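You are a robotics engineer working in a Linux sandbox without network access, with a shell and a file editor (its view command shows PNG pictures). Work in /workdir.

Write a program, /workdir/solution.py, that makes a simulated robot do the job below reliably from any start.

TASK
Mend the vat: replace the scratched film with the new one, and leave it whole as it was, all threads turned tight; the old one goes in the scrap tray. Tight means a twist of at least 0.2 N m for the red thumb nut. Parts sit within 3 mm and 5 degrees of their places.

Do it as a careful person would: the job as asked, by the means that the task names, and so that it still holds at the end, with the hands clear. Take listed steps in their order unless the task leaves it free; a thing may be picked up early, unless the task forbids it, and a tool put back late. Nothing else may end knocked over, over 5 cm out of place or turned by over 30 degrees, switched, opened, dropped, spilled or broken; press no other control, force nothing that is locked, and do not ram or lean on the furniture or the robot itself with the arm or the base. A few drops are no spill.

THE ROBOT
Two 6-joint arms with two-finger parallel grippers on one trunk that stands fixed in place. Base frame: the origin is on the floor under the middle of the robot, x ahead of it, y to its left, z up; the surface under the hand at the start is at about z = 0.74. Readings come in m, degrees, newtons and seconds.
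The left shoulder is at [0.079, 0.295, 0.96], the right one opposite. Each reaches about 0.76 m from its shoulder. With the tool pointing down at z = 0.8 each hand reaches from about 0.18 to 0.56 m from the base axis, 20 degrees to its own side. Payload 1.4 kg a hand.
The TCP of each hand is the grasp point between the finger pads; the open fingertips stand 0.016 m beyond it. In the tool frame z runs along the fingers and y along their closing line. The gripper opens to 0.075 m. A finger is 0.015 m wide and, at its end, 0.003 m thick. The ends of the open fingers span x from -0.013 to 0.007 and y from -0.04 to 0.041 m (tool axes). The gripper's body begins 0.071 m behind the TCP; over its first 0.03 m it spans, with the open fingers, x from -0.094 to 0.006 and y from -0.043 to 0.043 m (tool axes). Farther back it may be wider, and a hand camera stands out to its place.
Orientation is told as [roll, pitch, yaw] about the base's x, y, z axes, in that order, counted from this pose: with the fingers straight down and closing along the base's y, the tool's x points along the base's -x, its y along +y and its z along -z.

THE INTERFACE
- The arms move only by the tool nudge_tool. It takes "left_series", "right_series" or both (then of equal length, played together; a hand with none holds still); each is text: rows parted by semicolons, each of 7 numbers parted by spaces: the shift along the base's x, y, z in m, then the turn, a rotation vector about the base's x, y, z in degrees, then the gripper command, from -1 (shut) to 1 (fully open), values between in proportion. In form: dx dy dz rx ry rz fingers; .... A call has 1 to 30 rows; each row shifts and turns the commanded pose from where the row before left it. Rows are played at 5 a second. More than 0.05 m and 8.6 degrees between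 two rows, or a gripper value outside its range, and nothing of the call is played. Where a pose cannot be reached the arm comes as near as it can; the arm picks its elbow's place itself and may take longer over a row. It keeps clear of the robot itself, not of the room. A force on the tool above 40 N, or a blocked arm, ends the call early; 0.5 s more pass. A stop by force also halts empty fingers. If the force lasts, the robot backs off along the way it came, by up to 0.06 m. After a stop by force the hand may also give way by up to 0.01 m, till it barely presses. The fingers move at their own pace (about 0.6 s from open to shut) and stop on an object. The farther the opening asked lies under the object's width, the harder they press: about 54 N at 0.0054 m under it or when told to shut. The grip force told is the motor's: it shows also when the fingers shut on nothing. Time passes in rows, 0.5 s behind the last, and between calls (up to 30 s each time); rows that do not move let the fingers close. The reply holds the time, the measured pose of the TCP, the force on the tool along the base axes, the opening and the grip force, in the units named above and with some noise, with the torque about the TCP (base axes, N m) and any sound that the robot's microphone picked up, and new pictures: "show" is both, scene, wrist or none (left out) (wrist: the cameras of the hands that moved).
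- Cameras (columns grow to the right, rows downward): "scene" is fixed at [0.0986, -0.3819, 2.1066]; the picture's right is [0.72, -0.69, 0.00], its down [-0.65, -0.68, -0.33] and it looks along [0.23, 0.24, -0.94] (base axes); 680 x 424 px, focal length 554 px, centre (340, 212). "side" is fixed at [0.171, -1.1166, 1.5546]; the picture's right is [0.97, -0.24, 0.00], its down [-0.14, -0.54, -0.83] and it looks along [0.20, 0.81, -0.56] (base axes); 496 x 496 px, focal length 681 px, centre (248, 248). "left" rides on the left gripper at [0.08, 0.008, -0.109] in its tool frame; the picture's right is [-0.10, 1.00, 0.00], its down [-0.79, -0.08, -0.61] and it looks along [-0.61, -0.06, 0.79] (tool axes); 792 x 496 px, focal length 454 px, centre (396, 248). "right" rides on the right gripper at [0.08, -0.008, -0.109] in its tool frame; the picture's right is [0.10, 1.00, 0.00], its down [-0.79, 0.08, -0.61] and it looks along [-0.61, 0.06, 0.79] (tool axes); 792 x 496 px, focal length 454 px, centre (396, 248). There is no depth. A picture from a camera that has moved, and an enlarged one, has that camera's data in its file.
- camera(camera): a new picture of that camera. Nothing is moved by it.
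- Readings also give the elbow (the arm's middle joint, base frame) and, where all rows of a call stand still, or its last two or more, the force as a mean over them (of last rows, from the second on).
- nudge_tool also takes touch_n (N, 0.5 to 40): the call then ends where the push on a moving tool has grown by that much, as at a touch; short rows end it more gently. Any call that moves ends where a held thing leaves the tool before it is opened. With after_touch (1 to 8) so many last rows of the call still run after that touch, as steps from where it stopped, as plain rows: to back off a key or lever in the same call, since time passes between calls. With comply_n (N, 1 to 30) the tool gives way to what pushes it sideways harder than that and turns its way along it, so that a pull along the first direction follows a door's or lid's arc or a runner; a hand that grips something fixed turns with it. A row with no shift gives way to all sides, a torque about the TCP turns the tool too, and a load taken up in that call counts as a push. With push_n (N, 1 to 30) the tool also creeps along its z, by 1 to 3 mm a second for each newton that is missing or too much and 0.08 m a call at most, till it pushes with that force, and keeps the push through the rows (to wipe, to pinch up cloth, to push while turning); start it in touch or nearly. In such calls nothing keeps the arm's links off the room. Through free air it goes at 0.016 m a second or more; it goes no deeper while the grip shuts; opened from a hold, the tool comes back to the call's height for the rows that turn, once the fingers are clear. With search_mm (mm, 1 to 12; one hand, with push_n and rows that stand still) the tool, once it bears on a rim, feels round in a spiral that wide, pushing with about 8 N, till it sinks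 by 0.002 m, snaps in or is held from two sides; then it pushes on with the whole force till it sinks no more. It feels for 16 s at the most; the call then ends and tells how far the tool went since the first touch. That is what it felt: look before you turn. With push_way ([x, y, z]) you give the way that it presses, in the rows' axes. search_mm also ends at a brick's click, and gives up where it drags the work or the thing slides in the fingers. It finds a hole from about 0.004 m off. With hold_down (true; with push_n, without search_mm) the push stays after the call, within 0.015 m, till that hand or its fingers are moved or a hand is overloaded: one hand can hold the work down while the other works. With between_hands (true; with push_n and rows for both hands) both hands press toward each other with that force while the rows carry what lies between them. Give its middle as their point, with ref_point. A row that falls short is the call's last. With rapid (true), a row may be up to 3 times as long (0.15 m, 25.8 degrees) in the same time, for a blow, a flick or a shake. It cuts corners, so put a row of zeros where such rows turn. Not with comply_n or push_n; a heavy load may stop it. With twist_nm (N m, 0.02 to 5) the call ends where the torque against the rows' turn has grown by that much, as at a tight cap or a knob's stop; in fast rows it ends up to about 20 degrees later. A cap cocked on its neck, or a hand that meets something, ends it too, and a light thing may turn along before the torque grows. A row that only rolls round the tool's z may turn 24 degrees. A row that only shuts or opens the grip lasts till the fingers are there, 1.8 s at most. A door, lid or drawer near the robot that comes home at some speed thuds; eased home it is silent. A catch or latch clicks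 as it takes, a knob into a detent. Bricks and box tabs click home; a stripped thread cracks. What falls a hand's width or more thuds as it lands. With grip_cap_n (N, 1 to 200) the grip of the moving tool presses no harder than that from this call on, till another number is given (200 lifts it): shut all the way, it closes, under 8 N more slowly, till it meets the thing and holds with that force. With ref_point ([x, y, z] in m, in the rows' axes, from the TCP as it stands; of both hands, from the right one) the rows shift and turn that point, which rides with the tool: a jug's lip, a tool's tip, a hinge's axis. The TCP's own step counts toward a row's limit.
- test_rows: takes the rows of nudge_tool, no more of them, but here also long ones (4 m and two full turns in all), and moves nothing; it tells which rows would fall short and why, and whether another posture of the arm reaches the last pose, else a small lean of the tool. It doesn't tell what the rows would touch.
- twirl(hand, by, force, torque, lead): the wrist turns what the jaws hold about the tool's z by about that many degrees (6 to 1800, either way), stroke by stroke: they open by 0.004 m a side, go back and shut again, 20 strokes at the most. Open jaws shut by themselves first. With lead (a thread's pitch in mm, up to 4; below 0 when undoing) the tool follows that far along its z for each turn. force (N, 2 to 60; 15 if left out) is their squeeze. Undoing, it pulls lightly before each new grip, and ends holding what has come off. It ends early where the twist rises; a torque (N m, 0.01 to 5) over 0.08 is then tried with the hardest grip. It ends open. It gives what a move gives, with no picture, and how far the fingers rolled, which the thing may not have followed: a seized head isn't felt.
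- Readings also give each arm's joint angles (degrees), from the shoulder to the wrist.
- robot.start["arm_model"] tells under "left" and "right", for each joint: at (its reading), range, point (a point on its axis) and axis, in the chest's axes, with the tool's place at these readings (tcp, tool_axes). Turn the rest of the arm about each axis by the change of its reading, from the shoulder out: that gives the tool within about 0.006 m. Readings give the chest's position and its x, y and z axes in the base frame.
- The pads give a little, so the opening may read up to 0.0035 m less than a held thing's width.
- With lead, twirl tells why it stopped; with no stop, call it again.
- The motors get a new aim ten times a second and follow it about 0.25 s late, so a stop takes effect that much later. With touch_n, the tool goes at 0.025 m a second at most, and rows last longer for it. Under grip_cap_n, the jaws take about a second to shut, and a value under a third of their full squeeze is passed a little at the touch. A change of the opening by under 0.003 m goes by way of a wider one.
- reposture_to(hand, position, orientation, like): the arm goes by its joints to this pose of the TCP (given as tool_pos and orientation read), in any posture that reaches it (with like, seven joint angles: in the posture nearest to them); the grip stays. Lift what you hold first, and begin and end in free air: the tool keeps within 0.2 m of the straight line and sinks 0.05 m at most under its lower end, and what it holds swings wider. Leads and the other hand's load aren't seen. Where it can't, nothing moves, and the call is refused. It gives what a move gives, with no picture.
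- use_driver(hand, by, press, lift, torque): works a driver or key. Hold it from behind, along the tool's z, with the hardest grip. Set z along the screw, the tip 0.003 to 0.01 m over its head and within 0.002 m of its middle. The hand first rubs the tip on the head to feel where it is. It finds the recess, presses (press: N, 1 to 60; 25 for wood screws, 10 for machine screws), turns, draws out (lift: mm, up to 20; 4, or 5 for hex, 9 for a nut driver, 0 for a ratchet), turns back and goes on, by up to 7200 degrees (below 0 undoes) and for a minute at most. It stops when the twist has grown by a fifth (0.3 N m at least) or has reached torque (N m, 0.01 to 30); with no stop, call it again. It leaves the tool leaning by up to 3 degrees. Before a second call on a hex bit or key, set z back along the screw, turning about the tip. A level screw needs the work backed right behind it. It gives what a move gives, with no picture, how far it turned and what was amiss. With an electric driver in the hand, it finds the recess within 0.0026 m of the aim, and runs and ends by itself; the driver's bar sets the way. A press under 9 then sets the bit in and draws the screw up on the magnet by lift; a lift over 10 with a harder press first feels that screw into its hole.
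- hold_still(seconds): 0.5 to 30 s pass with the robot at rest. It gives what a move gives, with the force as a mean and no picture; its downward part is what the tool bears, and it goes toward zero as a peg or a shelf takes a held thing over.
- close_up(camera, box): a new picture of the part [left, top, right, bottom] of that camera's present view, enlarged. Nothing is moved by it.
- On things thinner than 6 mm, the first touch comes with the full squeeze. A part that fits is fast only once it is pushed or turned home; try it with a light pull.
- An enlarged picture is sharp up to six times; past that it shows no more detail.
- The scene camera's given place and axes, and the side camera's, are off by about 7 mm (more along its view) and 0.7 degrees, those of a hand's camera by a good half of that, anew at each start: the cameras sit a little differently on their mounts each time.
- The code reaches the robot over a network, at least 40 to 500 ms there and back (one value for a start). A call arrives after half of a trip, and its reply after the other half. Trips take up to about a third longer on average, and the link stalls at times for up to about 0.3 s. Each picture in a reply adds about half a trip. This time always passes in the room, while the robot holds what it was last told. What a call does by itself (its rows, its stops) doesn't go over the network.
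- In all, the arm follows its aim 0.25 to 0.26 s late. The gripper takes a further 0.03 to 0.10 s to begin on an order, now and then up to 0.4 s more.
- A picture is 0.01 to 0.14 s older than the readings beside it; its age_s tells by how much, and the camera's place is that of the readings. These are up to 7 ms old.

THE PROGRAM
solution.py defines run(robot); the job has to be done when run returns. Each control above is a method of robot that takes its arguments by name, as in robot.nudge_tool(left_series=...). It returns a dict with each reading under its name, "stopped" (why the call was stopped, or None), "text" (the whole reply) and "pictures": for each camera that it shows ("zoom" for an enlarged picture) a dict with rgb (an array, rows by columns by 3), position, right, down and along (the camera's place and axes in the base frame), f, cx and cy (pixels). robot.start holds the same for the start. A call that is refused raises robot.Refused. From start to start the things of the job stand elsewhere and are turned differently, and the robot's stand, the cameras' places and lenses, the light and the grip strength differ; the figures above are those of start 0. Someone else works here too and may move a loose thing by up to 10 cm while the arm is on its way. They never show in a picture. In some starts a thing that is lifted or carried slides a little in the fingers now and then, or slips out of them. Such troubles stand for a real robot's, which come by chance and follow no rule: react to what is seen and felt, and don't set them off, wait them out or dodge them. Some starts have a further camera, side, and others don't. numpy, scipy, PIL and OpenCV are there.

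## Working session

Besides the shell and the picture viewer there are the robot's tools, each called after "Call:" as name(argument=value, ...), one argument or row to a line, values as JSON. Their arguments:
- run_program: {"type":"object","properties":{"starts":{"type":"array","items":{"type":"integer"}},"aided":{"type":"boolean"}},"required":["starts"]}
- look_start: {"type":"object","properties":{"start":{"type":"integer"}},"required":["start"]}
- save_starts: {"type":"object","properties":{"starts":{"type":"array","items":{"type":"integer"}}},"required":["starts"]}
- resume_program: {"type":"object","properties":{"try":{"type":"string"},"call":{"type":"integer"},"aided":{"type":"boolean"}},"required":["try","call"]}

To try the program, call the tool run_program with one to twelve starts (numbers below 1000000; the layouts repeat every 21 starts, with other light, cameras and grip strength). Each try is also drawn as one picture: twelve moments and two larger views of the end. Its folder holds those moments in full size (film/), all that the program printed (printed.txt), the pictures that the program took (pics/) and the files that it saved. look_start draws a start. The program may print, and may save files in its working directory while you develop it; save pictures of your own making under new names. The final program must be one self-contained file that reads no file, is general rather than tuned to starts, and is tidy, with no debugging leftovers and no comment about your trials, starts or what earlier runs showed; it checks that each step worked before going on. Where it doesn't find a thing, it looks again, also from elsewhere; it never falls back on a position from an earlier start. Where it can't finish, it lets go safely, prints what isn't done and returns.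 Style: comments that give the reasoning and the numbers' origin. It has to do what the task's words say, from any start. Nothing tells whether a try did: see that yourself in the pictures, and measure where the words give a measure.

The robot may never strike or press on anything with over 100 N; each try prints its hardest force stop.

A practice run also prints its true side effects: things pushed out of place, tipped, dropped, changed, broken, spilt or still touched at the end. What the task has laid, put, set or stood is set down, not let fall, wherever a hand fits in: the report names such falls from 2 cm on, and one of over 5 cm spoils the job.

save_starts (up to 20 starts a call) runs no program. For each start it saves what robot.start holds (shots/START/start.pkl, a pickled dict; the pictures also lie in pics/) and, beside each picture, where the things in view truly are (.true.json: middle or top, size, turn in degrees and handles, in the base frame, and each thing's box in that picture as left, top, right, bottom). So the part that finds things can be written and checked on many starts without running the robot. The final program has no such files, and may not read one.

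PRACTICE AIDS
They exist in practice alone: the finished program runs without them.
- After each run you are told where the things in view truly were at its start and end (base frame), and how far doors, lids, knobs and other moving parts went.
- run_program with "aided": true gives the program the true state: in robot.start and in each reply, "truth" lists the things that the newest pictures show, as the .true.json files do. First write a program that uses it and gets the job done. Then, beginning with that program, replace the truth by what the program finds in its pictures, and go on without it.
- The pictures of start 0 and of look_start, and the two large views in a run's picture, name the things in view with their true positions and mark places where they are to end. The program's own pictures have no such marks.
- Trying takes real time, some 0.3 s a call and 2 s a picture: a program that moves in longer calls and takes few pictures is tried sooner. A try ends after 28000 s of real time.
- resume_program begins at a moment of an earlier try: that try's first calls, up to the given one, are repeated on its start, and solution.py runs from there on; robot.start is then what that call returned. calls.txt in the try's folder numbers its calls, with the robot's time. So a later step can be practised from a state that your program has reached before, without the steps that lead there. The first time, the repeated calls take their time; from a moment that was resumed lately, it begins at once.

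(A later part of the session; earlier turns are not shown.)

```bash
cd /workdir; python3 -c "
import numpy,scipy,cv2,PIL;print(numpy.__version__,scipy.__version__,cv2.__version__,PIL.__version__)
import json,pickle,glob
for i in range(40):
    s=pickle.load(open(f'shots/{i}/start.pkl','rb'))
    t=json.load(open(f'shots/{i}/pics/000_scene.true.json'))['things']
    print(i,list(s['pictures']),s['left_tool_pos'],s['right_tool_pos'],s['chest position'],s['pictures']['scene']['position'],s['pictures']['scene']['f'],s['pictures']['scene']['rgb'].shape,s['pictures']['left']['f'],s['pictures']['left']['rgb'].shape)
    for x in t:
        if x['name'] in ('vat bottom frame','new film','scrap tray','red thumb nut','vat wall') and 'centre' in x: print('    ',x['name'],x['centre'],x['size'],x['yaw'],x['foot_top_z'])
    print('    ',[ (x['name'],x['centre'][:2]) for x in t if 'centre' in x and x['name'] not in ('vat bottom frame','new film','scrap tray','red thumb nut','vat wall','sealing ring','scratched film')])
"; python3 -c "import matplotlib" ; python3 -c "import torch"; python3 -c "import mujoco"; which gcc g++
```

```text
2.3.5 1.16.1 4.12.0 12.3.0
0 ['scene', 'right', 'left', 'side'] [0.3262, 0.2215, 0.9947] [0.322, -0.0849, 0.9613] [0.0001, -0.0, 0.96] [ 0.0986 -0.3819  2.1066] 553.7 (424, 680, 3) 453.5 (496, 792, 3)
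     vat bottom frame [0.57, 0.139, 0.774] [0.236, 0.12, 0.067] -75.0 [0.74, 0.807]
     new film [0.364, 0.254, 0.745] [0.236, 0.12, 0.01] -73.0 [0.74, 0.75]
     vat wall [0.57, 0.139, 0.784] [0.236, 0.12, 0.028] -75.0 [0.77, 0.798]
     red thumb nut [0.544, 0.238, 0.805] [0.027, 0.027, 0.015] -75.0 [0.798, 0.813]
     red thumb nut [0.597, 0.041, 0.805] [0.027, 0.027, 0.015] -75.0 [0.798, 0.813]
     scrap tray [0.365, -0.321, 0.752] [0.28, 0.17, 0.025] -98.0 [0.74, 0.765]
     [('yellow flag', [0.315, 0.578]), ('keep roof', [0.4, 0.58])]
1 ['scene', 'right', 'left', 'side'] [0.3532, 0.1781, 0.961] [0.3067, -0.299, 0.9609] [0.0, 0.0, 0.96] [ 0.5045 -0.0593  1.8366] 528.0 (424, 680, 3) 453.5 (496, 792, 3)
     vat bottom frame [0.516, 0.123, 0.774] [0.236, 0.12, 0.067] -36.0 [0.74, 0.807]
     new film [0.249, 0.181, 0.745] [0.236, 0.12, 0.01] -34.0 [0.74, 0.75]
     vat wall [0.516, 0.123, 0.784] [0.236, 0.12, 0.028] -36.0 [0.77, 0.798]
     red thumb nut [0.434, 0.182, 0.805] [0.027, 0.027, 0.015] -36.0 [0.798, 0.813]
     red thumb nut [0.599, 0.063, 0.805] [0.027, 0.027, 0.015] -36.0 [0.798, 0.813]
     [('vat leaflet', [0.759, 0.201])]
2 ['scene', 'right', 'left', 'side'] [0.2432, 0.4836, 1.0248] [0.2636, -0.069, 0.9916] [0.0, -0.0, 0.96] [0.2743 0.024  1.8154] 343.4 (424, 680, 3) 453.5 (496, 792, 3)
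     vat bottom frame [0.498, 0.091, 0.774] [0.236, 0.12, 0.067] -116.0 [0.74, 0.807]
     new film [0.461, 0.35, 0.745] [0.236, 0.12, 0.01] -94.0 [0.74, 0.75]
     vat wall [0.498, 0.091, 0.784] [0.236, 0.12, 0.028] -116.0 [0.77, 0.798]
     red thumb nut [0.543, 0.183, 0.805] [0.027, 0.027, 0.015] -116.0 [0.798, 0.813]
     red thumb nut [0.454, -0.001, 0.805] [0.027, 0.027, 0.015] -116.0 [0.798, 0.813]
     scrap tray [0.389, -0.201, 0.752] [0.28, 0.17, 0.025] -92.0 [0.74, 0.765]
     [('yellow flag', [0.315, 0.678]), ('keep roof', [0.4, 0.68]), ('timbered storey', [0.49, 0.68]), ('gate wall', [0.315, 0.805]), ('plain wall', [0.385, 0.805])]
3 ['scene', 'right', 'left', 'side'] [0.2931, 0.1619, 0.9869] [0.2654, -0.0648, 0.9616] [0.0, -0.0001, 0.9599] [0.2814 0.227  1.771 ] 494.6 (424, 680, 3) 453.5 (496, 792, 3)
     vat bottom frame [0.531, 0.106, 0.774] [0.236, 0.12, 0.067] -74.0 [0.74, 0.807]
     new film [0.341, 0.244, 0.745] [0.236, 0.12, 0.01] -86.0 [0.74, 0.75]
     vat wall [0.531, 0.106, 0.784] [0.236, 0.12, 0.028] -74.0 [0.77, 0.798]
     red thumb nut [0.502, 0.204, 0.805] [0.027, 0.027, 0.015] -74.0 [0.798, 0.813]
     red thumb nut [0.559, 0.008, 0.805] [0.027, 0.027, 0.015] -74.0 [0.798, 0.813]
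     scrap tray [0.453, -0.243, 0.752] [0.28, 0.17, 0.025] 53.0 [0.74, 0.765]
     []
4 ['scene', 'right', 'left', 'side'] [0.3092, 0.2445, 0.9621] [0.2673, -0.0575, 0.9625] [0.0, -0.0, 0.9599] [ 0.2199 -0.2281  1.8002] 435.9 (424, 680, 3) 453.5 (496, 792, 3)
     vat bottom frame [0.5, 0.156, 0.774] [0.236, 0.12, 0.067] -100.0 [0.74, 0.807]
     new film [0.445, 0.37, 0.745] [0.236, 0.12, 0.01] -89.0 [0.74, 0.75]
     vat wall [0.5, 0.156, 0.784] [0.236, 0.12, 0.028] -100.0 [0.77, 0.798]
     red thumb nut [0.519, 0.257, 0.805] [0.027, 0.027, 0.015] -100.0 [0.798, 0.813]
     red thumb nut [0.482, 0.056, 0.805] [0.027, 0.027, 0.015] -100.0 [0.798, 0.813]
     scrap tray [0.435, -0.261, 0.752] [0.28, 0.17, 0.025] -103.0 [0.74, 0.765]
     [('yellow flag', [0.365, 0.628])]
5 ['scene', 'right', 'left', 'side'] [0.2737, 0.2836, 0.9624] [0.2719, -0.0007, 0.9613] [-0.0001, -0.0001, 0.9599] [ 0.4373 -0.215   1.7841] 450.8 (424, 680, 3) 453.5 (496, 792, 3)
     vat bottom frame [0.537, 0.239, 0.774] [0.236, 0.12, 0.067] -67.0 [0.74, 0.807]
     new film [0.254, 0.313, 0.745] [0.236, 0.12, 0.01] -41.0 [0.74, 0.75]
     vat wall [0.537, 0.239, 0.784] [0.236, 0.12, 0.028] -67.0 [0.77, 0.798]
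     red thumb nut [0.498, 0.333, 0.805] [0.027, 0.027, 0.015] -67.0 [0.798, 0.813]
     red thumb nut [0.576, 0.145, 0.805] [0.027, 0.027, 0.015] -67.0 [0.798, 0.813]
     [('keep roof', [0.05, 0.516]), ('timbered storey', [0.113, 0.58]), ('square keep', [0.177, 0.643])]
6 ['scene', 'right', 'left', 'side'] [0.3309, 0.2152, 0.9619] [0.3202, -0.0973, 0.9616] [-0.0, -0.0002, 0.96] [ 0.1601 -0.2028  1.7367] 582.5 (424, 680, 3) 453.5 (496, 792, 3)
     vat bottom frame [0.368, 0.101, 0.78] [0.236, 0.12, 0.067] -111.0 [0.739, 0.821]
     new film [0.345, 0.266, 0.745] [0.236, 0.12, 0.01] -103.0 [0.74, 0.75]
     vat wall [0.369, 0.1, 0.79] [0.236, 0.12, 0.028] -111.0 [0.768, 0.812]
     red thumb nut [0.406, 0.194, 0.816] [0.027, 0.027, 0.015] -111.0 [0.807, 0.825]
     red thumb nut [0.332, 0.004, 0.807] [0.027, 0.027, 0.015] -111.0 [0.799, 0.816]
     scrap tray [0.43, -0.218, 0.752] [0.28, 0.17, 0.025] 89.0 [0.74, 0.765]
     [('keep roof', [0.35, 0.53]), ('yellow flag', [0.265, 0.528]), ('timbered storey', [0.44, 0.53]), ('square keep', [0.53, 0.53]), ('vat leaflet', [0.734, -0.091])]
7 ['scene', 'right', 'left', 'side'] [0.3154, 0.238, 0.9611] [0.2705, -0.0315, 0.9953] [-0.0001, -0.0001, 0.9601] [0.269  0.2635 1.8154] 582.5 (424, 680, 3) 453.5 (496, 792, 3)
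     vat bottom frame [0.565, 0.173, 0.774] [0.236, 0.12, 0.067] -87.0 [0.74, 0.807]
     new film [0.459, 0.381, 0.745] [0.236, 0.12, 0.01] -80.0 [0.74, 0.75]
     vat wall [0.565, 0.173, 0.784] [0.236, 0.12, 0.028] -87.0 [0.77, 0.798]
     red thumb nut [0.56, 0.275, 0.805] [0.027, 0.027, 0.015] -87.0 [0.798, 0.813]
     red thumb nut [0.57, 0.071, 0.805] [0.027, 0.027, 0.015] -87.0 [0.798, 0.813]
     scrap tray [0.486, -0.252, 0.752] [0.28, 0.17, 0.025] -97.0 [0.74, 0.765]
     []
8 ['scene', 'right', 'left', 'side'] [0.3286, 0.214, 0.9822] [0.3156, -0.1108, 0.9817] [-0.0, 0.0, 0.9599] [ 0.1251 -0.067   1.7918] 582.5 (424, 680, 3) 453.5 (496, 792, 3)
     vat bottom frame [0.49, 0.101, 0.774] [0.236, 0.12, 0.067] -74.0 [0.74, 0.807]
     new film [0.294, 0.333, 0.745] [0.236, 0.12, 0.01] -83.0 [0.74, 0.75]
     vat wall [0.49, 0.101, 0.784] [0.236, 0.12, 0.028] -74.0 [0.77, 0.798]
     red thumb nut [0.463, 0.199, 0.805] [0.027, 0.027, 0.015] -74.0 [0.798, 0.813]
     red thumb nut [0.518, 0.002, 0.805] [0.027, 0.027, 0.015] -74.0 [0.798, 0.813]
     scrap tray [0.409, -0.209, 0.752] [0.28, 0.17, 0.025] -100.0 [0.74, 0.765]
     [('vat leaflet', [0.726, 0.012])]
9 ['scene', 'right', 'left', 'side'] [0.3421, 0.1943, 0.9602] [0.2692, -0.0448, 0.962] [-0.0, 0.0001, 0.9599] [0.6171 0.0136 1.7979] 582.5 (424, 680, 3) 453.5 (496, 792, 3)
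     vat bottom frame [0.418, 0.117, 0.774] [0.236, 0.12, 0.067] -110.0 [0.74, 0.807]
     new film [0.337, 0.336, 0.745] [0.236, 0.12, 0.01] -79.0 [0.74, 0.75]
     vat wall [0.418, 0.117, 0.784] [0.236, 0.12, 0.028] -110.0 [0.77, 0.798]
     red thumb nut [0.454, 0.212, 0.805] [0.027, 0.027, 0.015] -110.0 [0.798, 0.813]
     red thumb nut [0.382, 0.021, 0.805] [0.027, 0.027, 0.015] -110.0 [0.798, 0.813]
     scrap tray [0.391, -0.204, 0.752] [0.28, 0.17, 0.025] -107.0 [0.74, 0.765]
     [('vat leaflet', [0.676, 0.118])]
10 ['scene', 'right', 'left', 'side'] [0.327, 0.2219, 0.9618] [0.3069, -0.3014, 0.9612] [0.0001, 0.0, 0.9599] [ 0.5276 -0.3824  1.7977] 551.5 (424, 680, 3) 453.5 (496, 792, 3)
     vat bottom frame [0.511, 0.112, 0.774] [0.236, 0.12, 0.067] -41.0 [0.74, 0.807]
     new film [0.264, 0.236, 0.745] [0.236, 0.12, 0.01] -43.0 [0.74, 0.75]
     vat wall [0.511, 0.112, 0.784] [0.236, 0.12, 0.028] -41.0 [0.77, 0.798]
     red thumb nut [0.434, 0.179, 0.805] [0.027, 0.027, 0.015] -41.0 [0.798, 0.813]
     red thumb nut [0.587, 0.045, 0.805] [0.027, 0.027, 0.015] -41.0 [0.798, 0.813]
     [('vat leaflet', [0.588, 0.376])]
11 ['scene', 'right', 'left', 'side'] [0.2986, 0.2585, 1.0214] [0.2653, -0.065, 0.9896] [0.0, 0.0, 0.96] [ 0.4574 -0.1236  1.8414] 477.6 (424, 680, 3) 453.5 (496, 792, 3)
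     vat bottom frame [0.473, 0.178, 0.774] [0.236, 0.12, 0.067] -104.0 [0.74, 0.807]
     new film [0.313, 0.349, 0.745] [0.236, 0.12, 0.01] -80.0 [0.74, 0.75]
     vat wall [0.473, 0.178, 0.784] [0.236, 0.12, 0.028] -104.0 [0.77, 0.798]
     red thumb nut [0.497, 0.277, 0.805] [0.027, 0.027, 0.015] -104.0 [0.798, 0.813]
     red thumb nut [0.448, 0.079, 0.805] [0.027, 0.027, 0.015] -104.0 [0.798, 0.813]
     scrap tray [0.339, -0.27, 0.752] [0.28, 0.17, 0.025] -88.0 [0.74, 0.765]
     []
12 ['scene', 'right', 'left', 'side'] [0.3697, 0.2378, 0.9607] [0.2691, -0.0455, 0.9619] [0.0001, -0.0, 0.9601] [ 0.0039 -0.1111  2.1175] 582.5 (424, 680, 3) 453.5 (496, 792, 3)
     vat bottom frame [0.4, 0.135, 0.774] [0.236, 0.12, 0.067] -129.0 [0.74, 0.807]
     new film [0.358, 0.355, 0.745] [0.236, 0.12, 0.01] -94.0 [0.74, 0.75]
     vat wall [0.4, 0.135, 0.784] [0.236, 0.12, 0.028] -129.0 [0.77, 0.798]
     red thumb nut [0.464, 0.215, 0.805] [0.027, 0.027, 0.015] -129.0 [0.798, 0.813]
     red thumb nut [0.336, 0.056, 0.805] [0.027, 0.027, 0.015] -129.0 [0.798, 0.813]
     scrap tray [0.366, -0.203, 0.752] [0.28, 0.17, 0.025] -63.0 [0.74, 0.765]
     [('vat leaflet', [0.725, 0.153])]
13 ['scene', 'right', 'left', 'side'] [0.3268, 0.2201, 0.9613] [0.2697, -0.0457, 0.9616] [0.0, -0.0001, 0.96] [ 0.3504 -0.0716  1.8064] 582.5 (424, 680, 3) 453.5 (496, 792, 3)
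     vat bottom frame [0.432, 0.119, 0.774] [0.236, 0.12, 0.067] -56.0 [0.74, 0.807]
     new film [0.247, 0.249, 0.745] [0.236, 0.12, 0.01] -54.0 [0.74, 0.75]
     vat wall [0.432, 0.119, 0.784] [0.236, 0.12, 0.028] -56.0 [0.77, 0.798]
     red thumb nut [0.375, 0.204, 0.805] [0.027, 0.027, 0.015] -56.0 [0.798, 0.813]
     red thumb nut [0.49, 0.035, 0.805] [0.027, 0.027, 0.015] -56.0 [0.798, 0.813]
     scrap tray [0.662, -0.11, 0.752] [0.28, 0.17, 0.025] -56.0 [0.74, 0.765]
     [('vat leaflet', [0.726, 0.29])]
14 ['scene', 'right', 'left', 'side'] [0.3014, 0.2536, 0.9624] [0.2722, -0.0288, 0.9611] [0.0002, -0.0001, 0.9601] [ 0.6736 -0.1186  2.144 ] 582.5 (424, 680, 3) 453.5 (496, 792, 3)
     vat bottom frame [0.409, 0.141, 0.774] [0.236, 0.12, 0.067] -92.0 [0.74, 0.807]
     new film [0.281, 0.365, 0.745] [0.236, 0.12, 0.01] -75.0 [0.74, 0.75]
     vat wall [0.409, 0.141, 0.784] [0.236, 0.12, 0.028] -92.0 [0.77, 0.798]
     red thumb nut [0.412, 0.243, 0.805] [0.027, 0.027, 0.015] -92.0 [0.798, 0.813]
     red thumb nut [0.406, 0.039, 0.805] [0.027, 0.027, 0.015] -92.0 [0.798, 0.813]
     scrap tray [0.372, -0.195, 0.752] [0.28, 0.17, 0.025] -69.0 [0.74, 0.765]
     [('vat leaflet', [0.659, 0.166])]
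15 ['scene', 'right', 'left', 'side'] [0.3024, 0.1411, 0.9834] [0.2568, -0.0898, 1.0002] [-0.0, 0.0001, 0.9599] [0.6961 0.1011 1.7759] 582.5 (424, 680, 3) 453.5 (496, 792, 3)
     vat bottom frame [0.399, 0.091, 0.774] [0.236, 0.12, 0.067] -101.0 [0.74, 0.807]
     new film [0.251, 0.304, 0.745] [0.236, 0.12, 0.01] -98.0 [0.74, 0.75]
     vat wall [0.399, 0.091, 0.784] [0.236, 0.12, 0.028] -101.0 [0.77, 0.798]
     red thumb nut [0.418, 0.191, 0.805] [0.027, 0.027, 0.015] -101.0 [0.798, 0.813]
     red thumb nut [0.38, -0.009, 0.805] [0.027, 0.027, 0.015] -101.0 [0.798, 0.813]
     scrap tray [0.399, -0.24, 0.752] [0.28, 0.17, 0.025] -98.0 [0.74, 0.765]
     [('vat leaflet', [0.655, -0.002])]
16 ['scene', 'right', 'left', 'side'] [0.3029, 0.1406, 0.962] [0.3227, -0.0833, 0.9611] [0.0, 0.0, 0.96] [ 0.6255 -0.0899  1.777 ] 582.5 (424, 680, 3) 453.5 (496, 792, 3)
     vat bottom frame [0.48, 0.094, 0.774] [0.236, 0.12, 0.067] -116.0 [0.74, 0.807]
     new film [0.416, 0.382, 0.745] [0.236, 0.12, 0.01] -90.0 [0.74, 0.75]
     vat wall [0.48, 0.094, 0.784] [0.236, 0.12, 0.028] -116.0 [0.77, 0.798]
     red thumb nut [0.525, 0.185, 0.805] [0.027, 0.027, 0.015] -116.0 [0.798, 0.813]
     red thumb nut [0.435, 0.002, 0.805] [0.027, 0.027, 0.015] -116.0 [0.798, 0.813]
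     scrap tray [0.343, -0.212, 0.752] [0.28, 0.17, 0.025] -88.0 [0.74, 0.765]
     []
17 ['scene', 'right', 'left', 'side'] [0.3157, 0.1064, 0.9629] [0.3152, -0.1122, 0.9618] [0.0001, -0.0, 0.96] [0.2378 0.0916 1.7926] 389.7 (424, 680, 3) 453.5 (496, 792, 3)
     vat bottom frame [0.52, 0.015, 0.774] [0.236, 0.12, 0.067] -104.0 [0.74, 0.807]
     new film [0.395, 0.406, 0.745] [0.236, 0.12, 0.01] -99.0 [0.74, 0.75]
     vat wall [0.52, 0.015, 0.784] [0.236, 0.12, 0.028] -104.0 [0.77, 0.798]
     red thumb nut [0.545, 0.114, 0.805] [0.027, 0.027, 0.015] -104.0 [0.798, 0.813]
     red thumb nut [0.496, -0.084, 0.805] [0.027, 0.027, 0.015] -104.0 [0.798, 0.813]
     scrap tray [0.307, -0.124, 0.752] [0.28, 0.17, 0.025] -92.0 [0.74, 0.765]
     [('vat leaflet', [0.741, 0.132])]
18 ['scene', 'right', 'left', 'side'] [0.2957, 0.5549, 0.962] [0.2661, -0.0664, 0.9616] [-0.0001, -0.0001, 0.96] [ 0.2546 -0.189   1.8233] 492.3 (424, 680, 3) 453.5 (496, 792, 3)
     vat bottom frame [0.534, 0.118, 0.774] [0.236, 0.12, 0.067] -80.0 [0.74, 0.807]
     new film [0.368, 0.356, 0.745] [0.236, 0.12, 0.01] -94.0 [0.74, 0.75]
     vat wall [0.534, 0.118, 0.784] [0.236, 0.12, 0.028] -80.0 [0.77, 0.798]
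     red thumb nut [0.516, 0.218, 0.805] [0.027, 0.027, 0.015] -80.0 [0.798, 0.813]
     red thumb nut [0.552, 0.017, 0.805] [0.027, 0.027, 0.015] -80.0 [0.798, 0.813]
     scrap tray [0.474, -0.248, 0.752] [0.28, 0.17, 0.025] -98.0 [0.74, 0.765]
     [('yellow flag', [0.315, 0.678]), ('keep roof', [0.4, 0.68]), ('timbered storey', [0.49, 0.68]), ('gate wall', [0.315, 0.805]), ('plain wall', [0.385, 0.805]), ('plain wall', [0.455, 0.805]), ('square keep', [0.58, 0.68])]
19 ['scene', 'right', 'left', 'side'] [0.2858, 0.172, 0.9909] [0.2667, -0.0584, 0.9902] [-0.0001, 0.0, 0.9598] [0.6574 0.0286 1.7552] 582.5 (424, 680, 3) 453.5 (496, 792, 3)
     vat bottom frame [0.392, 0.133, 0.774] [0.236, 0.12, 0.067] -115.0 [0.74, 0.807]
     new film [0.312, 0.347, 0.745] [0.236, 0.12, 0.01] -84.0 [0.74, 0.75]
     vat wall [0.392, 0.133, 0.784] [0.236, 0.12, 0.028] -115.0 [0.77, 0.798]
     red thumb nut [0.434, 0.225, 0.805] [0.027, 0.027, 0.015] -115.0 [0.798, 0.813]
     red thumb nut [0.349, 0.04, 0.805] [0.027, 0.027, 0.015] -115.0 [0.798, 0.813]
     scrap tray [0.36, -0.186, 0.752] [0.28, 0.17, 0.025] -86.0 [0.74, 0.765]
     [('vat leaflet', [0.667, 0.181])]
20 ['scene', 'right', 'left', 'side'] [0.3159, 0.2384, 0.9624] [0.3192, -0.0945, 0.9611] [0.0001, -0.0001, 0.9599] [ 0.185  -0.1407  1.7489] 582.5 (424, 680, 3) 453.5 (496, 792, 3)
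     vat bottom frame [0.506, 0.138, 0.774] [0.236, 0.12, 0.067] -69.0 [0.74, 0.807]
     new film [0.313, 0.252, 0.745] [0.236, 0.12, 0.01] -86.0 [0.74, 0.75]
     vat wall [0.506, 0.138, 0.784] [0.236, 0.12, 0.028] -69.0 [0.77, 0.798]
     red thumb nut [0.469, 0.234, 0.805] [0.027, 0.027, 0.015] -69.0 [0.798, 0.813]
     red thumb nut [0.542, 0.043, 0.805] [0.027, 0.027, 0.015] -69.0 [0.798, 0.813]
     scrap tray [0.379, -0.196, 0.752] [0.28, 0.17, 0.025] -103.0 [0.74, 0.765]
     [('keep roof', [0.35, 0.63]), ('yellow flag', [0.265, 0.628])]
21 ['scene', 'right', 'left', 'side'] [0.2818, 0.1786, 1.0144] [0.2657, -0.0655, 0.9618] [0.0001, 0.0, 0.9601] [ 0.2796 -0.3194  1.7909] 360.8 (424, 680, 3) 453.5 (496, 792, 3)
     vat bottom frame [0.57, 0.139, 0.774] [0.236, 0.12, 0.067] -75.0 [0.74, 0.807]
     new film [0.364, 0.254, 0.745] [0.236, 0.12, 0.01] -73.0 [0.74, 0.75]
     vat wall [0.57, 0.139, 0.784] [0.236, 0.12, 0.028] -75.0 [0.77, 0.798]
     red thumb nut [0.544, 0.238, 0.805] [0.027, 0.027, 0.015] -75.0 [0.798, 0.813]
     red thumb nut [0.597, 0.041, 0.805] [0.027, 0.027, 0.015] -75.0 [0.798, 0.813]
     scrap tray [0.365, -0.321, 0.752] [0.28, 0.17, 0.025] -98.0 [0.74, 0.765]
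     []
22 ['scene', 'right', 'left', 'side'] [0.357, 0.2281, 0.9619] [0.3065, -0.3007, 0.9618] [-0.0001, 0.0001, 0.96] [ 0.3546 -0.1694  1.8236] 582.5 (424, 680, 3) 453.5 (496, 792, 3)
     vat bottom frame [0.516, 0.123, 0.774] [0.236, 0.12, 0.067] -36.0 [0.74, 0.807]
     new film [0.249, 0.181, 0.745] [0.236, 0.12, 0.01] -34.0 [0.74, 0.75]
     vat wall [0.516, 0.123, 0.784] [0.236, 0.12, 0.028] -36.0 [0.77, 0.798]
     red thumb nut [0.434, 0.182, 0.805] [0.027, 0.027, 0.015] -36.0 [0.798, 0.813]
     red thumb nut [0.599, 0.063, 0.805] [0.027, 0.027, 0.015] -36.0 [0.798, 0.813]
     [('vat leaflet', [0.759, 0.201])]
23 ['scene', 'right', 'left', 'side'] [0.2816, 0.1785, 1.0264] [0.2581, -0.0871, 1.0084] [-0.0001, 0.0001, 0.96] [0.2898 0.0118 1.7972] 402.5 (424, 680, 3) 453.5 (496, 792, 3)
     vat bottom frame [0.498, 0.091, 0.774] [0.236, 0.12, 0.067] -116.0 [0.74, 0.807]
     new film [0.461, 0.35, 0.745] [0.236, 0.12, 0.01] -94.0 [0.74, 0.75]
     vat wall [0.498, 0.091, 0.784] [0.236, 0.12, 0.028] -116.0 [0.77, 0.798]
     red thumb nut [0.543, 0.183, 0.805] [0.027, 0.027, 0.015] -116.0 [0.798, 0.813]
     red thumb nut [0.454, -0.001, 0.805] [0.027, 0.027, 0.015] -116.0 [0.798, 0.813]
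     scrap tray [0.389, -0.201, 0.752] [0.28, 0.17, 0.025] -92.0 [0.74, 0.765]
     []
24 ['scene', 'right', 'left', 'side'] [0.3018, 0.1461, 0.9625] [0.3193, -0.0983, 0.9611] [-0.0001, -0.0, 0.9599] [0.2424 0.2342 1.76  ] 457.3 (424, 680, 3) 453.5 (496, 792, 3)
     vat bottom frame [0.531, 0.106, 0.774] [0.236, 0.12, 0.067] -74.0 [0.74, 0.807]
     new film [0.341, 0.244, 0.745] [0.236, 0.12, 0.01] -86.0 [0.74, 0.75]
     vat wall [0.531, 0.106, 0.784] [0.236, 0.12, 0.028] -74.0 [0.77, 0.798]
     red thumb nut [0.502, 0.204, 0.805] [0.027, 0.027, 0.015] -74.0 [0.798, 0.813]
     red thumb nut [0.559, 0.008, 0.805] [0.027, 0.027, 0.015] -74.0 [0.798, 0.813]
     scrap tray [0.453, -0.243, 0.752] [0.28, 0.17, 0.025] 53.0 [0.74, 0.765]
     []
25 ['scene', 'right', 'left', 'side'] [0.2303, 0.5003, 0.9615] [0.2649, -0.0706, 1.0114] [-0.0002, -0.0001, 0.96] [ 0.0617 -0.0304  2.1647] 582.5 (424, 680, 3) 453.5 (496, 792, 3)
     vat bottom frame [0.5, 0.156, 0.774] [0.236, 0.12, 0.067] -100.0 [0.74, 0.807]
     new film [0.445, 0.37, 0.745] [0.236, 0.12, 0.01] -89.0 [0.74, 0.75]
     vat wall [0.5, 0.156, 0.784] [0.236, 0.12, 0.028] -100.0 [0.77, 0.798]
     red thumb nut [0.519, 0.257, 0.805] [0.027, 0.027, 0.015] -100.0 [0.798, 0.813]
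     red thumb nut [0.482, 0.056, 0.805] [0.027, 0.027, 0.015] -100.0 [0.798, 0.813]
     scrap tray [0.435, -0.261, 0.752] [0.28, 0.17, 0.025] -103.0 [0.74, 0.765]
     [('yellow flag', [0.365, 0.628]), ('keep roof', [0.45, 0.63]), ('gate wall', [0.365, 0.755]), ('plain wall', [0.435, 0.755]), ('timbered storey', [0.54, 0.63]), ('plain wall', [0.505, 0.755])]
26 ['scene', 'right', 'left', 'side'] [0.3076, 0.2479, 0.9623] [0.2725, -0.0021, 0.9903] [-0.0001, 0.0001, 0.96] [ 0.4248 -0.1142  1.8147] 473.0 (424, 680, 3) 453.5 (496, 792, 3)
     vat bottom frame [0.537, 0.239, 0.774] [0.236, 0.12, 0.067] -67.0 [0.74, 0.807]
     new film [0.254, 0.313, 0.745] [0.236, 0.12, 0.01] -41.0 [0.74, 0.75]
     vat wall [0.537, 0.239, 0.784] [0.236, 0.12, 0.028] -67.0 [0.77, 0.798]
     red thumb nut [0.498, 0.333, 0.805] [0.027, 0.027, 0.015] -67.0 [0.798, 0.813]
     red thumb nut [0.576, 0.145, 0.805] [0.027, 0.027, 0.015] -67.0 [0.798, 0.813]
     [('keep roof', [0.049, 0.516]), ('timbered storey', [0.113, 0.58])]
27 ['scene', 'right', 'left', 'side'] [0.3276, 0.2189, 0.9612] [0.2711, -0.0456, 0.9971] [0.0, 0.0, 0.9599] [0.2053 0.0302 1.778 ] 494.2 (424, 680, 3) 453.5 (496, 792, 3)
     vat bottom frame [0.368, 0.101, 0.78] [0.236, 0.12, 0.067] -111.0 [0.739, 0.821]
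     new film [0.345, 0.266, 0.745] [0.236, 0.12, 0.01] -103.0 [0.74, 0.75]
     vat wall [0.369, 0.1, 0.79] [0.236, 0.12, 0.028] -111.0 [0.768, 0.812]
     red thumb nut [0.406, 0.194, 0.816] [0.027, 0.027, 0.015] -111.0 [0.807, 0.825]
     red thumb nut [0.332, 0.004, 0.807] [0.027, 0.027, 0.015] -111.0 [0.799, 0.816]
     scrap tray [0.43, -0.218, 0.752] [0.28, 0.17, 0.025] 89.0 [0.74, 0.765]
     [('keep roof', [0.35, 0.53]), ('yellow flag', [0.265, 0.528]), ('timbered storey', [0.44, 0.53]), ('square keep', [0.53, 0.53])]
28 ['scene', 'right', 'left', 'side'] [0.3071, 0.2483, 0.9893] [0.2653, -0.066, 0.9615] [0.0001, -0.0, 0.9601] [ 0.2453 -0.0128  1.8307] 582.5 (424, 680, 3) 453.5 (496, 792, 3)
     vat bottom frame [0.565, 0.173, 0.774] [0.236, 0.12, 0.067] -87.0 [0.74, 0.807]
     new film [0.459, 0.381, 0.745] [0.236, 0.12, 0.01] -80.0 [0.74, 0.75]
     vat wall [0.565, 0.173, 0.784] [0.236, 0.12, 0.028] -87.0 [0.77, 0.798]
     red thumb nut [0.56, 0.275, 0.805] [0.027, 0.027, 0.015] -87.0 [0.798, 0.813]
     red thumb nut [0.57, 0.071, 0.805] [0.027, 0.027, 0.015] -87.0 [0.798, 0.813]
     scrap tray [0.486, -0.252, 0.752] [0.28, 0.17, 0.025] -97.0 [0.74, 0.765]
     []
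29 ['scene', 'right', 'left', 'side'] [0.297, 0.1485, 0.9622] [0.2617, -0.076, 1.0095] [-0.0001, 0.0001, 0.9601] [ 0.6545 -0.0797  2.1587] 582.5 (424, 680, 3) 453.5 (496, 792, 3)
     vat bottom frame [0.49, 0.101, 0.774] [0.236, 0.12, 0.067] -74.0 [0.74, 0.807]
     new film [0.294, 0.333, 0.745] [0.236, 0.12, 0.01] -83.0 [0.74, 0.75]
     vat wall [0.49, 0.101, 0.784] [0.236, 0.12, 0.028] -74.0 [0.77, 0.798]
     red thumb nut [0.463, 0.199, 0.805] [0.027, 0.027, 0.015] -74.0 [0.798, 0.813]
     red thumb nut [0.518, 0.002, 0.805] [0.027, 0.027, 0.015] -74.0 [0.798, 0.813]
     scrap tray [0.409, -0.209, 0.752] [0.28, 0.17, 0.025] -100.0 [0.74, 0.765]
     []
30 ['scene', 'right', 'left', 'side'] [0.3066, 0.2461, 0.961] [0.2714, -0.0372, 0.9611] [0.0001, -0.0, 0.96] [0.4203 0.1285 1.831 ] 556.6 (424, 680, 3) 453.5 (496, 792, 3)
     vat bottom frame [0.418, 0.117, 0.774] [0.236, 0.12, 0.067] -110.0 [0.74, 0.807]
     new film [0.337, 0.336, 0.745] [0.236, 0.12, 0.01] -79.0 [0.74, 0.75]
     vat wall [0.418, 0.117, 0.784] [0.236, 0.12, 0.028] -110.0 [0.77, 0.798]
     red thumb nut [0.454, 0.212, 0.805] [0.027, 0.027, 0.015] -110.0 [0.798, 0.813]
     red thumb nut [0.382, 0.021, 0.805] [0.027, 0.027, 0.015] -110.0 [0.798, 0.813]
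     scrap tray [0.391, -0.204, 0.752] [0.28, 0.17, 0.025] -107.0 [0.74, 0.765]
     [('vat leaflet', [0.676, 0.118]), ('keep roof', [0.35, 0.63])]
31 ['scene', 'right', 'left', 'side'] [0.2907, 0.1647, 0.9871] [0.3069, -0.3014, 0.9863] [-0.0001, 0.0001, 0.96] [ 0.5188 -0.3002  1.8289] 482.1 (424, 680, 3) 453.5 (496, 792, 3)
     vat bottom frame [0.511, 0.112, 0.774] [0.236, 0.12, 0.067] -41.0 [0.74, 0.807]
     new film [0.264, 0.236, 0.745] [0.236, 0.12, 0.01] -43.0 [0.74, 0.75]
     vat wall [0.511, 0.112, 0.784] [0.236, 0.12, 0.028] -41.0 [0.77, 0.798]
     red thumb nut [0.434, 0.179, 0.805] [0.027, 0.027, 0.015] -41.0 [0.798, 0.813]
     red thumb nut [0.587, 0.045, 0.805] [0.027, 0.027, 0.015] -41.0 [0.798, 0.813]
     [('vat leaflet', [0.588, 0.376])]
32 ['scene', 'right', 'left', 'side'] [0.2977, 0.257, 0.9914] [0.2718, -0.0261, 0.9607] [0.0001, -0.0001, 0.9599] [ 0.2434 -0.3058  1.7854] 366.4 (424, 680, 3) 453.5 (496, 792, 3)
     vat bottom frame [0.473, 0.178, 0.774] [0.236, 0.12, 0.067] -104.0 [0.74, 0.807]
     new film [0.313, 0.349, 0.745] [0.236, 0.12, 0.01] -80.0 [0.74, 0.75]
     vat wall [0.473, 0.178, 0.784] [0.236, 0.12, 0.028] -104.0 [0.77, 0.798]
     red thumb nut [0.497, 0.277, 0.805] [0.027, 0.027, 0.015] -104.0 [0.798, 0.813]
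     red thumb nut [0.448, 0.079, 0.805] [0.027, 0.027, 0.015] -104.0 [0.798, 0.813]
     scrap tray [0.339, -0.27, 0.752] [0.28, 0.17, 0.025] -88.0 [0.74, 0.765]
     [('keep roof', [0.35, 0.63]), ('yellow flag', [0.265, 0.628])]
33 ['scene', 'right', 'left', 'side'] [0.2251, 0.5001, 1.0086] [0.2704, -0.036, 0.9614] [0.0001, 0.0, 0.9601] [0.1639 0.3021 1.7897] 500.4 (424, 680, 3) 453.5 (496, 792, 3)
     vat bottom frame [0.4, 0.135, 0.774] [0.236, 0.12, 0.067] -129.0 [0.74, 0.807]
     new film [0.358, 0.355, 0.745] [0.236, 0.12, 0.01] -94.0 [0.74, 0.75]
     vat wall [0.4, 0.135, 0.784] [0.236, 0.12, 0.028] -129.0 [0.77, 0.798]
     red thumb nut [0.464, 0.215, 0.805] [0.027, 0.027, 0.015] -129.0 [0.798, 0.813]
     red thumb nut [0.336, 0.056, 0.805] [0.027, 0.027, 0.015] -129.0 [0.798, 0.813]
     scrap tray [0.366, -0.203, 0.752] [0.28, 0.17, 0.025] -63.0 [0.74, 0.765]
     [('yellow flag', [0.265, 0.728]), ('keep roof', [0.35, 0.73]), ('timbered storey', [0.44, 0.73]), ('gate wall', [0.265, 0.855]), ('plain wall', [0.335, 0.855]), ('square keep', [0.53, 0.73])]
34 ['scene', 'right', 'left', 'side'] [0.2877, 0.1714, 1.0006] [0.268, -0.0535, 0.9614] [0.0, -0.0002, 0.96] [ 0.5966 -0.0874  1.8031] 536.9 (424, 680, 3) 453.5 (496, 792, 3)
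     vat bottom frame [0.432, 0.119, 0.774] [0.236, 0.12, 0.067] -56.0 [0.74, 0.807]
     new film [0.247, 0.249, 0.745] [0.236, 0.12, 0.01] -54.0 [0.74, 0.75]
     vat wall [0.432, 0.119, 0.784] [0.236, 0.12, 0.028] -56.0 [0.77, 0.798]
     red thumb nut [0.375, 0.204, 0.805] [0.027, 0.027, 0.015] -56.0 [0.798, 0.813]
     red thumb nut [0.49, 0.035, 0.805] [0.027, 0.027, 0.015] -56.0 [0.798, 0.813]
     scrap tray [0.662, -0.11, 0.752] [0.28, 0.17, 0.025] -56.0 [0.74, 0.765]
     []
35 ['scene', 'right', 'left', 'side'] [0.3633, 0.2237, 0.9616] [0.2716, -0.0213, 0.9857] [-0.0001, -0.0001, 0.9601] [ 0.3347 -0.0058  1.8455] 582.5 (424, 680, 3) 453.5 (496, 792, 3)
     vat bottom frame [0.409, 0.141, 0.774] [0.236, 0.12, 0.067] -92.0 [0.74, 0.807]
     new film [0.281, 0.365, 0.745] [0.236, 0.12, 0.01] -75.0 [0.74, 0.75]
     vat wall [0.409, 0.141, 0.784] [0.236, 0.12, 0.028] -92.0 [0.77, 0.798]
     red thumb nut [0.412, 0.243, 0.805] [0.027, 0.027, 0.015] -92.0 [0.798, 0.813]
     red thumb nut [0.406, 0.039, 0.805] [0.027, 0.027, 0.015] -92.0 [0.798, 0.813]
     scrap tray [0.372, -0.195, 0.752] [0.28, 0.17, 0.025] -69.0 [0.74, 0.765]
     [('vat leaflet', [0.659, 0.166])]
36 ['scene', 'right', 'left', 'side'] [0.2931, 0.1599, 0.9826] [0.3093, -0.1226, 0.9988] [-0.0001, 0.0001, 0.96] [ 0.6705 -0.088   1.7822] 582.5 (424, 680, 3) 453.5 (496, 792, 3)
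     vat bottom frame [0.399, 0.091, 0.774] [0.236, 0.12, 0.067] -101.0 [0.74, 0.807]
     new film [0.251, 0.304, 0.745] [0.236, 0.12, 0.01] -98.0 [0.74, 0.75]
     vat wall [0.399, 0.091, 0.784] [0.236, 0.12, 0.028] -101.0 [0.77, 0.798]
     red thumb nut [0.418, 0.191, 0.805] [0.027, 0.027, 0.015] -101.0 [0.798, 0.813]
     red thumb nut [0.38, -0.009, 0.805] [0.027, 0.027, 0.015] -101.0 [0.798, 0.813]
     scrap tray [0.399, -0.24, 0.752] [0.28, 0.17, 0.025] -98.0 [0.74, 0.765]
     [('vat leaflet', [0.655, -0.002])]
37 ['scene', 'right', 'left', 'side'] [0.3246, 0.2248, 0.9934] [0.3092, -0.1241, 0.9621] [0.0001, -0.0001, 0.9599] [ 0.1785 -0.0937  1.7919] 556.9 (424, 680, 3) 453.5 (496, 792, 3)
     vat bottom frame [0.48, 0.094, 0.774] [0.236, 0.12, 0.067] -116.0 [0.74, 0.807]
     new film [0.416, 0.382, 0.745] [0.236, 0.12, 0.01] -90.0 [0.74, 0.75]
     vat wall [0.48, 0.094, 0.784] [0.236, 0.12, 0.028] -116.0 [0.77, 0.798]
     red thumb nut [0.525, 0.185, 0.805] [0.027, 0.027, 0.015] -116.0 [0.798, 0.813]
     red thumb nut [0.435, 0.002, 0.805] [0.027, 0.027, 0.015] -116.0 [0.798, 0.813]
     scrap tray [0.343, -0.212, 0.752] [0.28, 0.17, 0.025] -88.0 [0.74, 0.765]
     []
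38 ['scene', 'right', 'left', 'side'] [0.31, 0.1255, 0.9911] [0.2571, -0.0922, 1.0193] [0.0001, -0.0, 0.96] [0.6699 0.2375 1.7369] 447.6 (424, 680, 3) 453.5 (496, 792, 3)
     vat bottom frame [0.52, 0.015, 0.774] [0.236, 0.12, 0.067] -104.0 [0.74, 0.807]
     new film [0.396, 0.405, 0.745] [0.236, 0.12, 0.01] -99.0 [0.74, 0.75]
     vat wall [0.52, 0.015, 0.784] [0.236, 0.12, 0.028] -104.0 [0.77, 0.798]
     red thumb nut [0.545, 0.114, 0.805] [0.027, 0.027, 0.015] -104.0 [0.798, 0.813]
     red thumb nut [0.496, -0.084, 0.805] [0.027, 0.027, 0.015] -104.0 [0.798, 0.813]
     scrap tray [0.307, -0.125, 0.752] [0.28, 0.17, 0.025] -92.0 [0.74, 0.765]
     []
39 ['scene', 'right', 'left', 'side'] [0.3006, 0.146, 1.0109] [0.2569, -0.0899, 1.012] [-0.0, -0.0, 0.9602] [0.2211 0.1754 1.8186] 522.6 (424, 680, 3) 453.5 (496, 792, 3)
     vat bottom frame [0.534, 0.118, 0.774] [0.236, 0.12, 0.067] -80.0 [0.74, 0.807]
     new film [0.368, 0.356, 0.745] [0.236, 0.12, 0.01] -94.0 [0.74, 0.75]
     vat wall [0.534, 0.118, 0.784] [0.236, 0.12, 0.028] -80.0 [0.77, 0.798]
     red thumb nut [0.516, 0.218, 0.805] [0.027, 0.027, 0.015] -80.0 [0.798, 0.813]
     red thumb nut [0.552, 0.017, 0.805] [0.027, 0.027, 0.015] -80.0 [0.798, 0.813]
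     scrap tray [0.474, -0.248, 0.752] [0.28, 0.17, 0.025] -98.0 [0.74, 0.765]
     []Traceback (most recent call last):
  File "<string>", line 1, in <module>
    import matplotlib
ModuleNotFoundError: No module named 'matplotlib'
Traceback (most recent call last):
  File "<string>", line 1, in <module>
    import torch
ModuleNotFoundError: No module named 'torch'
which: no gcc in (/usr/local/sbin:/usr/local/bin:/usr/sbin:/usr/bin:/sbin:/bin)
which: no g++ in (/usr/local/sbin:/usr/local/bin:/usr/sbin:/usr/bin:/sbin:/bin)
```

```bash
cd /workdir; mkdir -p tmp; cat > montage.py <<'E'
import sys,cv2,numpy as np
def montage(files,out,cols=3,scale=1.0,labels=None):
    ims=[]
    for i,f in enumerate(files):
        im=cv2.imread(f) if isinstance(f,str) else f.copy()
        if scale!=1: im=cv2.resize(im,None,fx=scale,fy=scale,interpolation=cv2.INTER_AREA if scale<1 else cv2.INTER_CUBIC)
        lab=labels[i] if labels else (f[-28:] if isinstance(f,str) else str(i))
        cv2.putText(im,lab,(4,16),0,0.5,(0,255,255),1)
        ims.append(im)
    h=max(i.shape[0] for i in ims);w=max(i.shape[1] for i in ims)
    rows=(len(ims)+cols-1)//cols
    M=np.zeros((rows*h,cols*w,3),np.uint8)
    for i,im in enumerate(ims):
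        M[i//cols*h:i//cols*h+im.shape[0],i%cols*w:i%cols*w+im.shape[1]]=im
    cv2.imwrite(out,M)
if __name__=='__main__':
    montage(sys.argv[4:],sys.argv[1],int(sys.argv[2]),float(sys.argv[3]))
E
python3 montage.py tmp/m1.jpg 3 0.9 $(for i in 1 2 3 4 5 6 7 8 9 10 11 12; do echo shots/$i/pics/000_scene.png; done)
python3 montage.py tmp/m2.jpg 3 0.9 $(for i in 13 14 15 16 17 18 19 20 22 26 27 31; do echo shots/$i/pics/000_scene.png; done)
python3 -c "
import json
for i in (1,5,10,22,26,31):
  for c in ('scene','side','left','right'):
    t=json.load(open(f'shots/{i}/pics/000_{c}.true.json'))['things']
    print(i,c,[x for x in t if 'scrap' in x['name']])
"
```

```text
1 scene [{'name': 'scrap tray', 'top': [0.68, -0.128, 0.744], 'size': [0.268, 0.158], 'yaw': -54.0}]
1 side [{'name': 'scrap tray', 'top': [0.68, -0.128, 0.744], 'size': [0.268, 0.158], 'yaw': -54.0}]
1 left [{'name': 'scrap tray', 'top': [0.68, -0.128, 0.744], 'size': [0.268, 0.158], 'yaw': -54.0}]
1 right [{'name': 'scrap tray', 'top': [0.68, -0.128, 0.744], 'size': [0.268, 0.158], 'yaw': -54.0}]
5 scene [{'name': 'scrap tray', 'top': [0.67, -0.113, 0.744], 'size': [0.268, 0.158], 'yaw': -23.0}]
5 side [{'name': 'scrap tray', 'top': [0.67, -0.113, 0.744], 'size': [0.268, 0.158], 'yaw': -23.0}]
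5 left [{'name': 'scrap tray', 'top': [0.67, -0.113, 0.744], 'size': [0.268, 0.158], 'yaw': -23.0}]
5 right [{'name': 'scrap tray', 'top': [0.67, -0.113, 0.744], 'size': [0.268, 0.158], 'yaw': -23.0}]
10 scene [{'name': 'scrap tray', 'top': [0.723, -0.136, 0.744], 'size': [0.268, 0.158], 'yaw': -58.0}]
10 side [{'name': 'scrap tray', 'top': [0.723, -0.136, 0.744], 'size': [0.268, 0.158], 'yaw': -58.0}]
10 left [{'name': 'scrap tray', 'top': [0.723, -0.136, 0.744], 'size': [0.268, 0.158], 'yaw': -58.0}]
10 right [{'name': 'scrap tray', 'top': [0.723, -0.136, 0.744], 'size': [0.268, 0.158], 'yaw': -58.0}]
22 scene [{'name': 'scrap tray', 'top': [0.68, -0.128, 0.744], 'size': [0.268, 0.158], 'yaw': -54.0}]
22 side [{'name': 'scrap tray', 'top': [0.68, -0.128, 0.744], 'size': [0.268, 0.158], 'yaw': -54.0}]
22 left [{'name': 'scrap tray', 'top': [0.68, -0.128, 0.744], 'size': [0.268, 0.158], 'yaw': -54.0}]
22 right [{'name': 'scrap tray', 'top': [0.68, -0.128, 0.744], 'size': [0.268, 0.158], 'yaw': -54.0}]
26 scene [{'name': 'scrap tray', 'top': [0.67, -0.113, 0.744], 'size': [0.268, 0.158], 'yaw': -23.0}]
26 side [{'name': 'scrap tray', 'top': [0.67, -0.113, 0.744], 'size': [0.268, 0.158], 'yaw': -23.0}]
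26 left [{'name': 'scrap tray', 'top': [0.67, -0.113, 0.744], 'size': [0.268, 0.158], 'yaw': -23.0}]
26 right [{'name': 'scrap tray', 'top': [0.67, -0.113, 0.744], 'size': [0.268, 0.158], 'yaw': -23.0}]
31 scene [{'name': 'scrap tray', 'top': [0.723, -0.136, 0.744], 'size': [0.268, 0.158], 'yaw': -58.0}]
31 side [{'name': 'scrap tray', 'top': [0.723, -0.136, 0.744], 'size': [0.268, 0.158], 'yaw': -58.0}]
31 left [{'name': 'scrap tray', 'top': [0.723, -0.136, 0.744], 'size': [0.268, 0.158], 'yaw': -58.0}]
31 right [{'name': 'scrap tray', 'top': [0.723, -0.136, 0.744], 'size': [0.268, 0.158], 'yaw': -58.0}]
```

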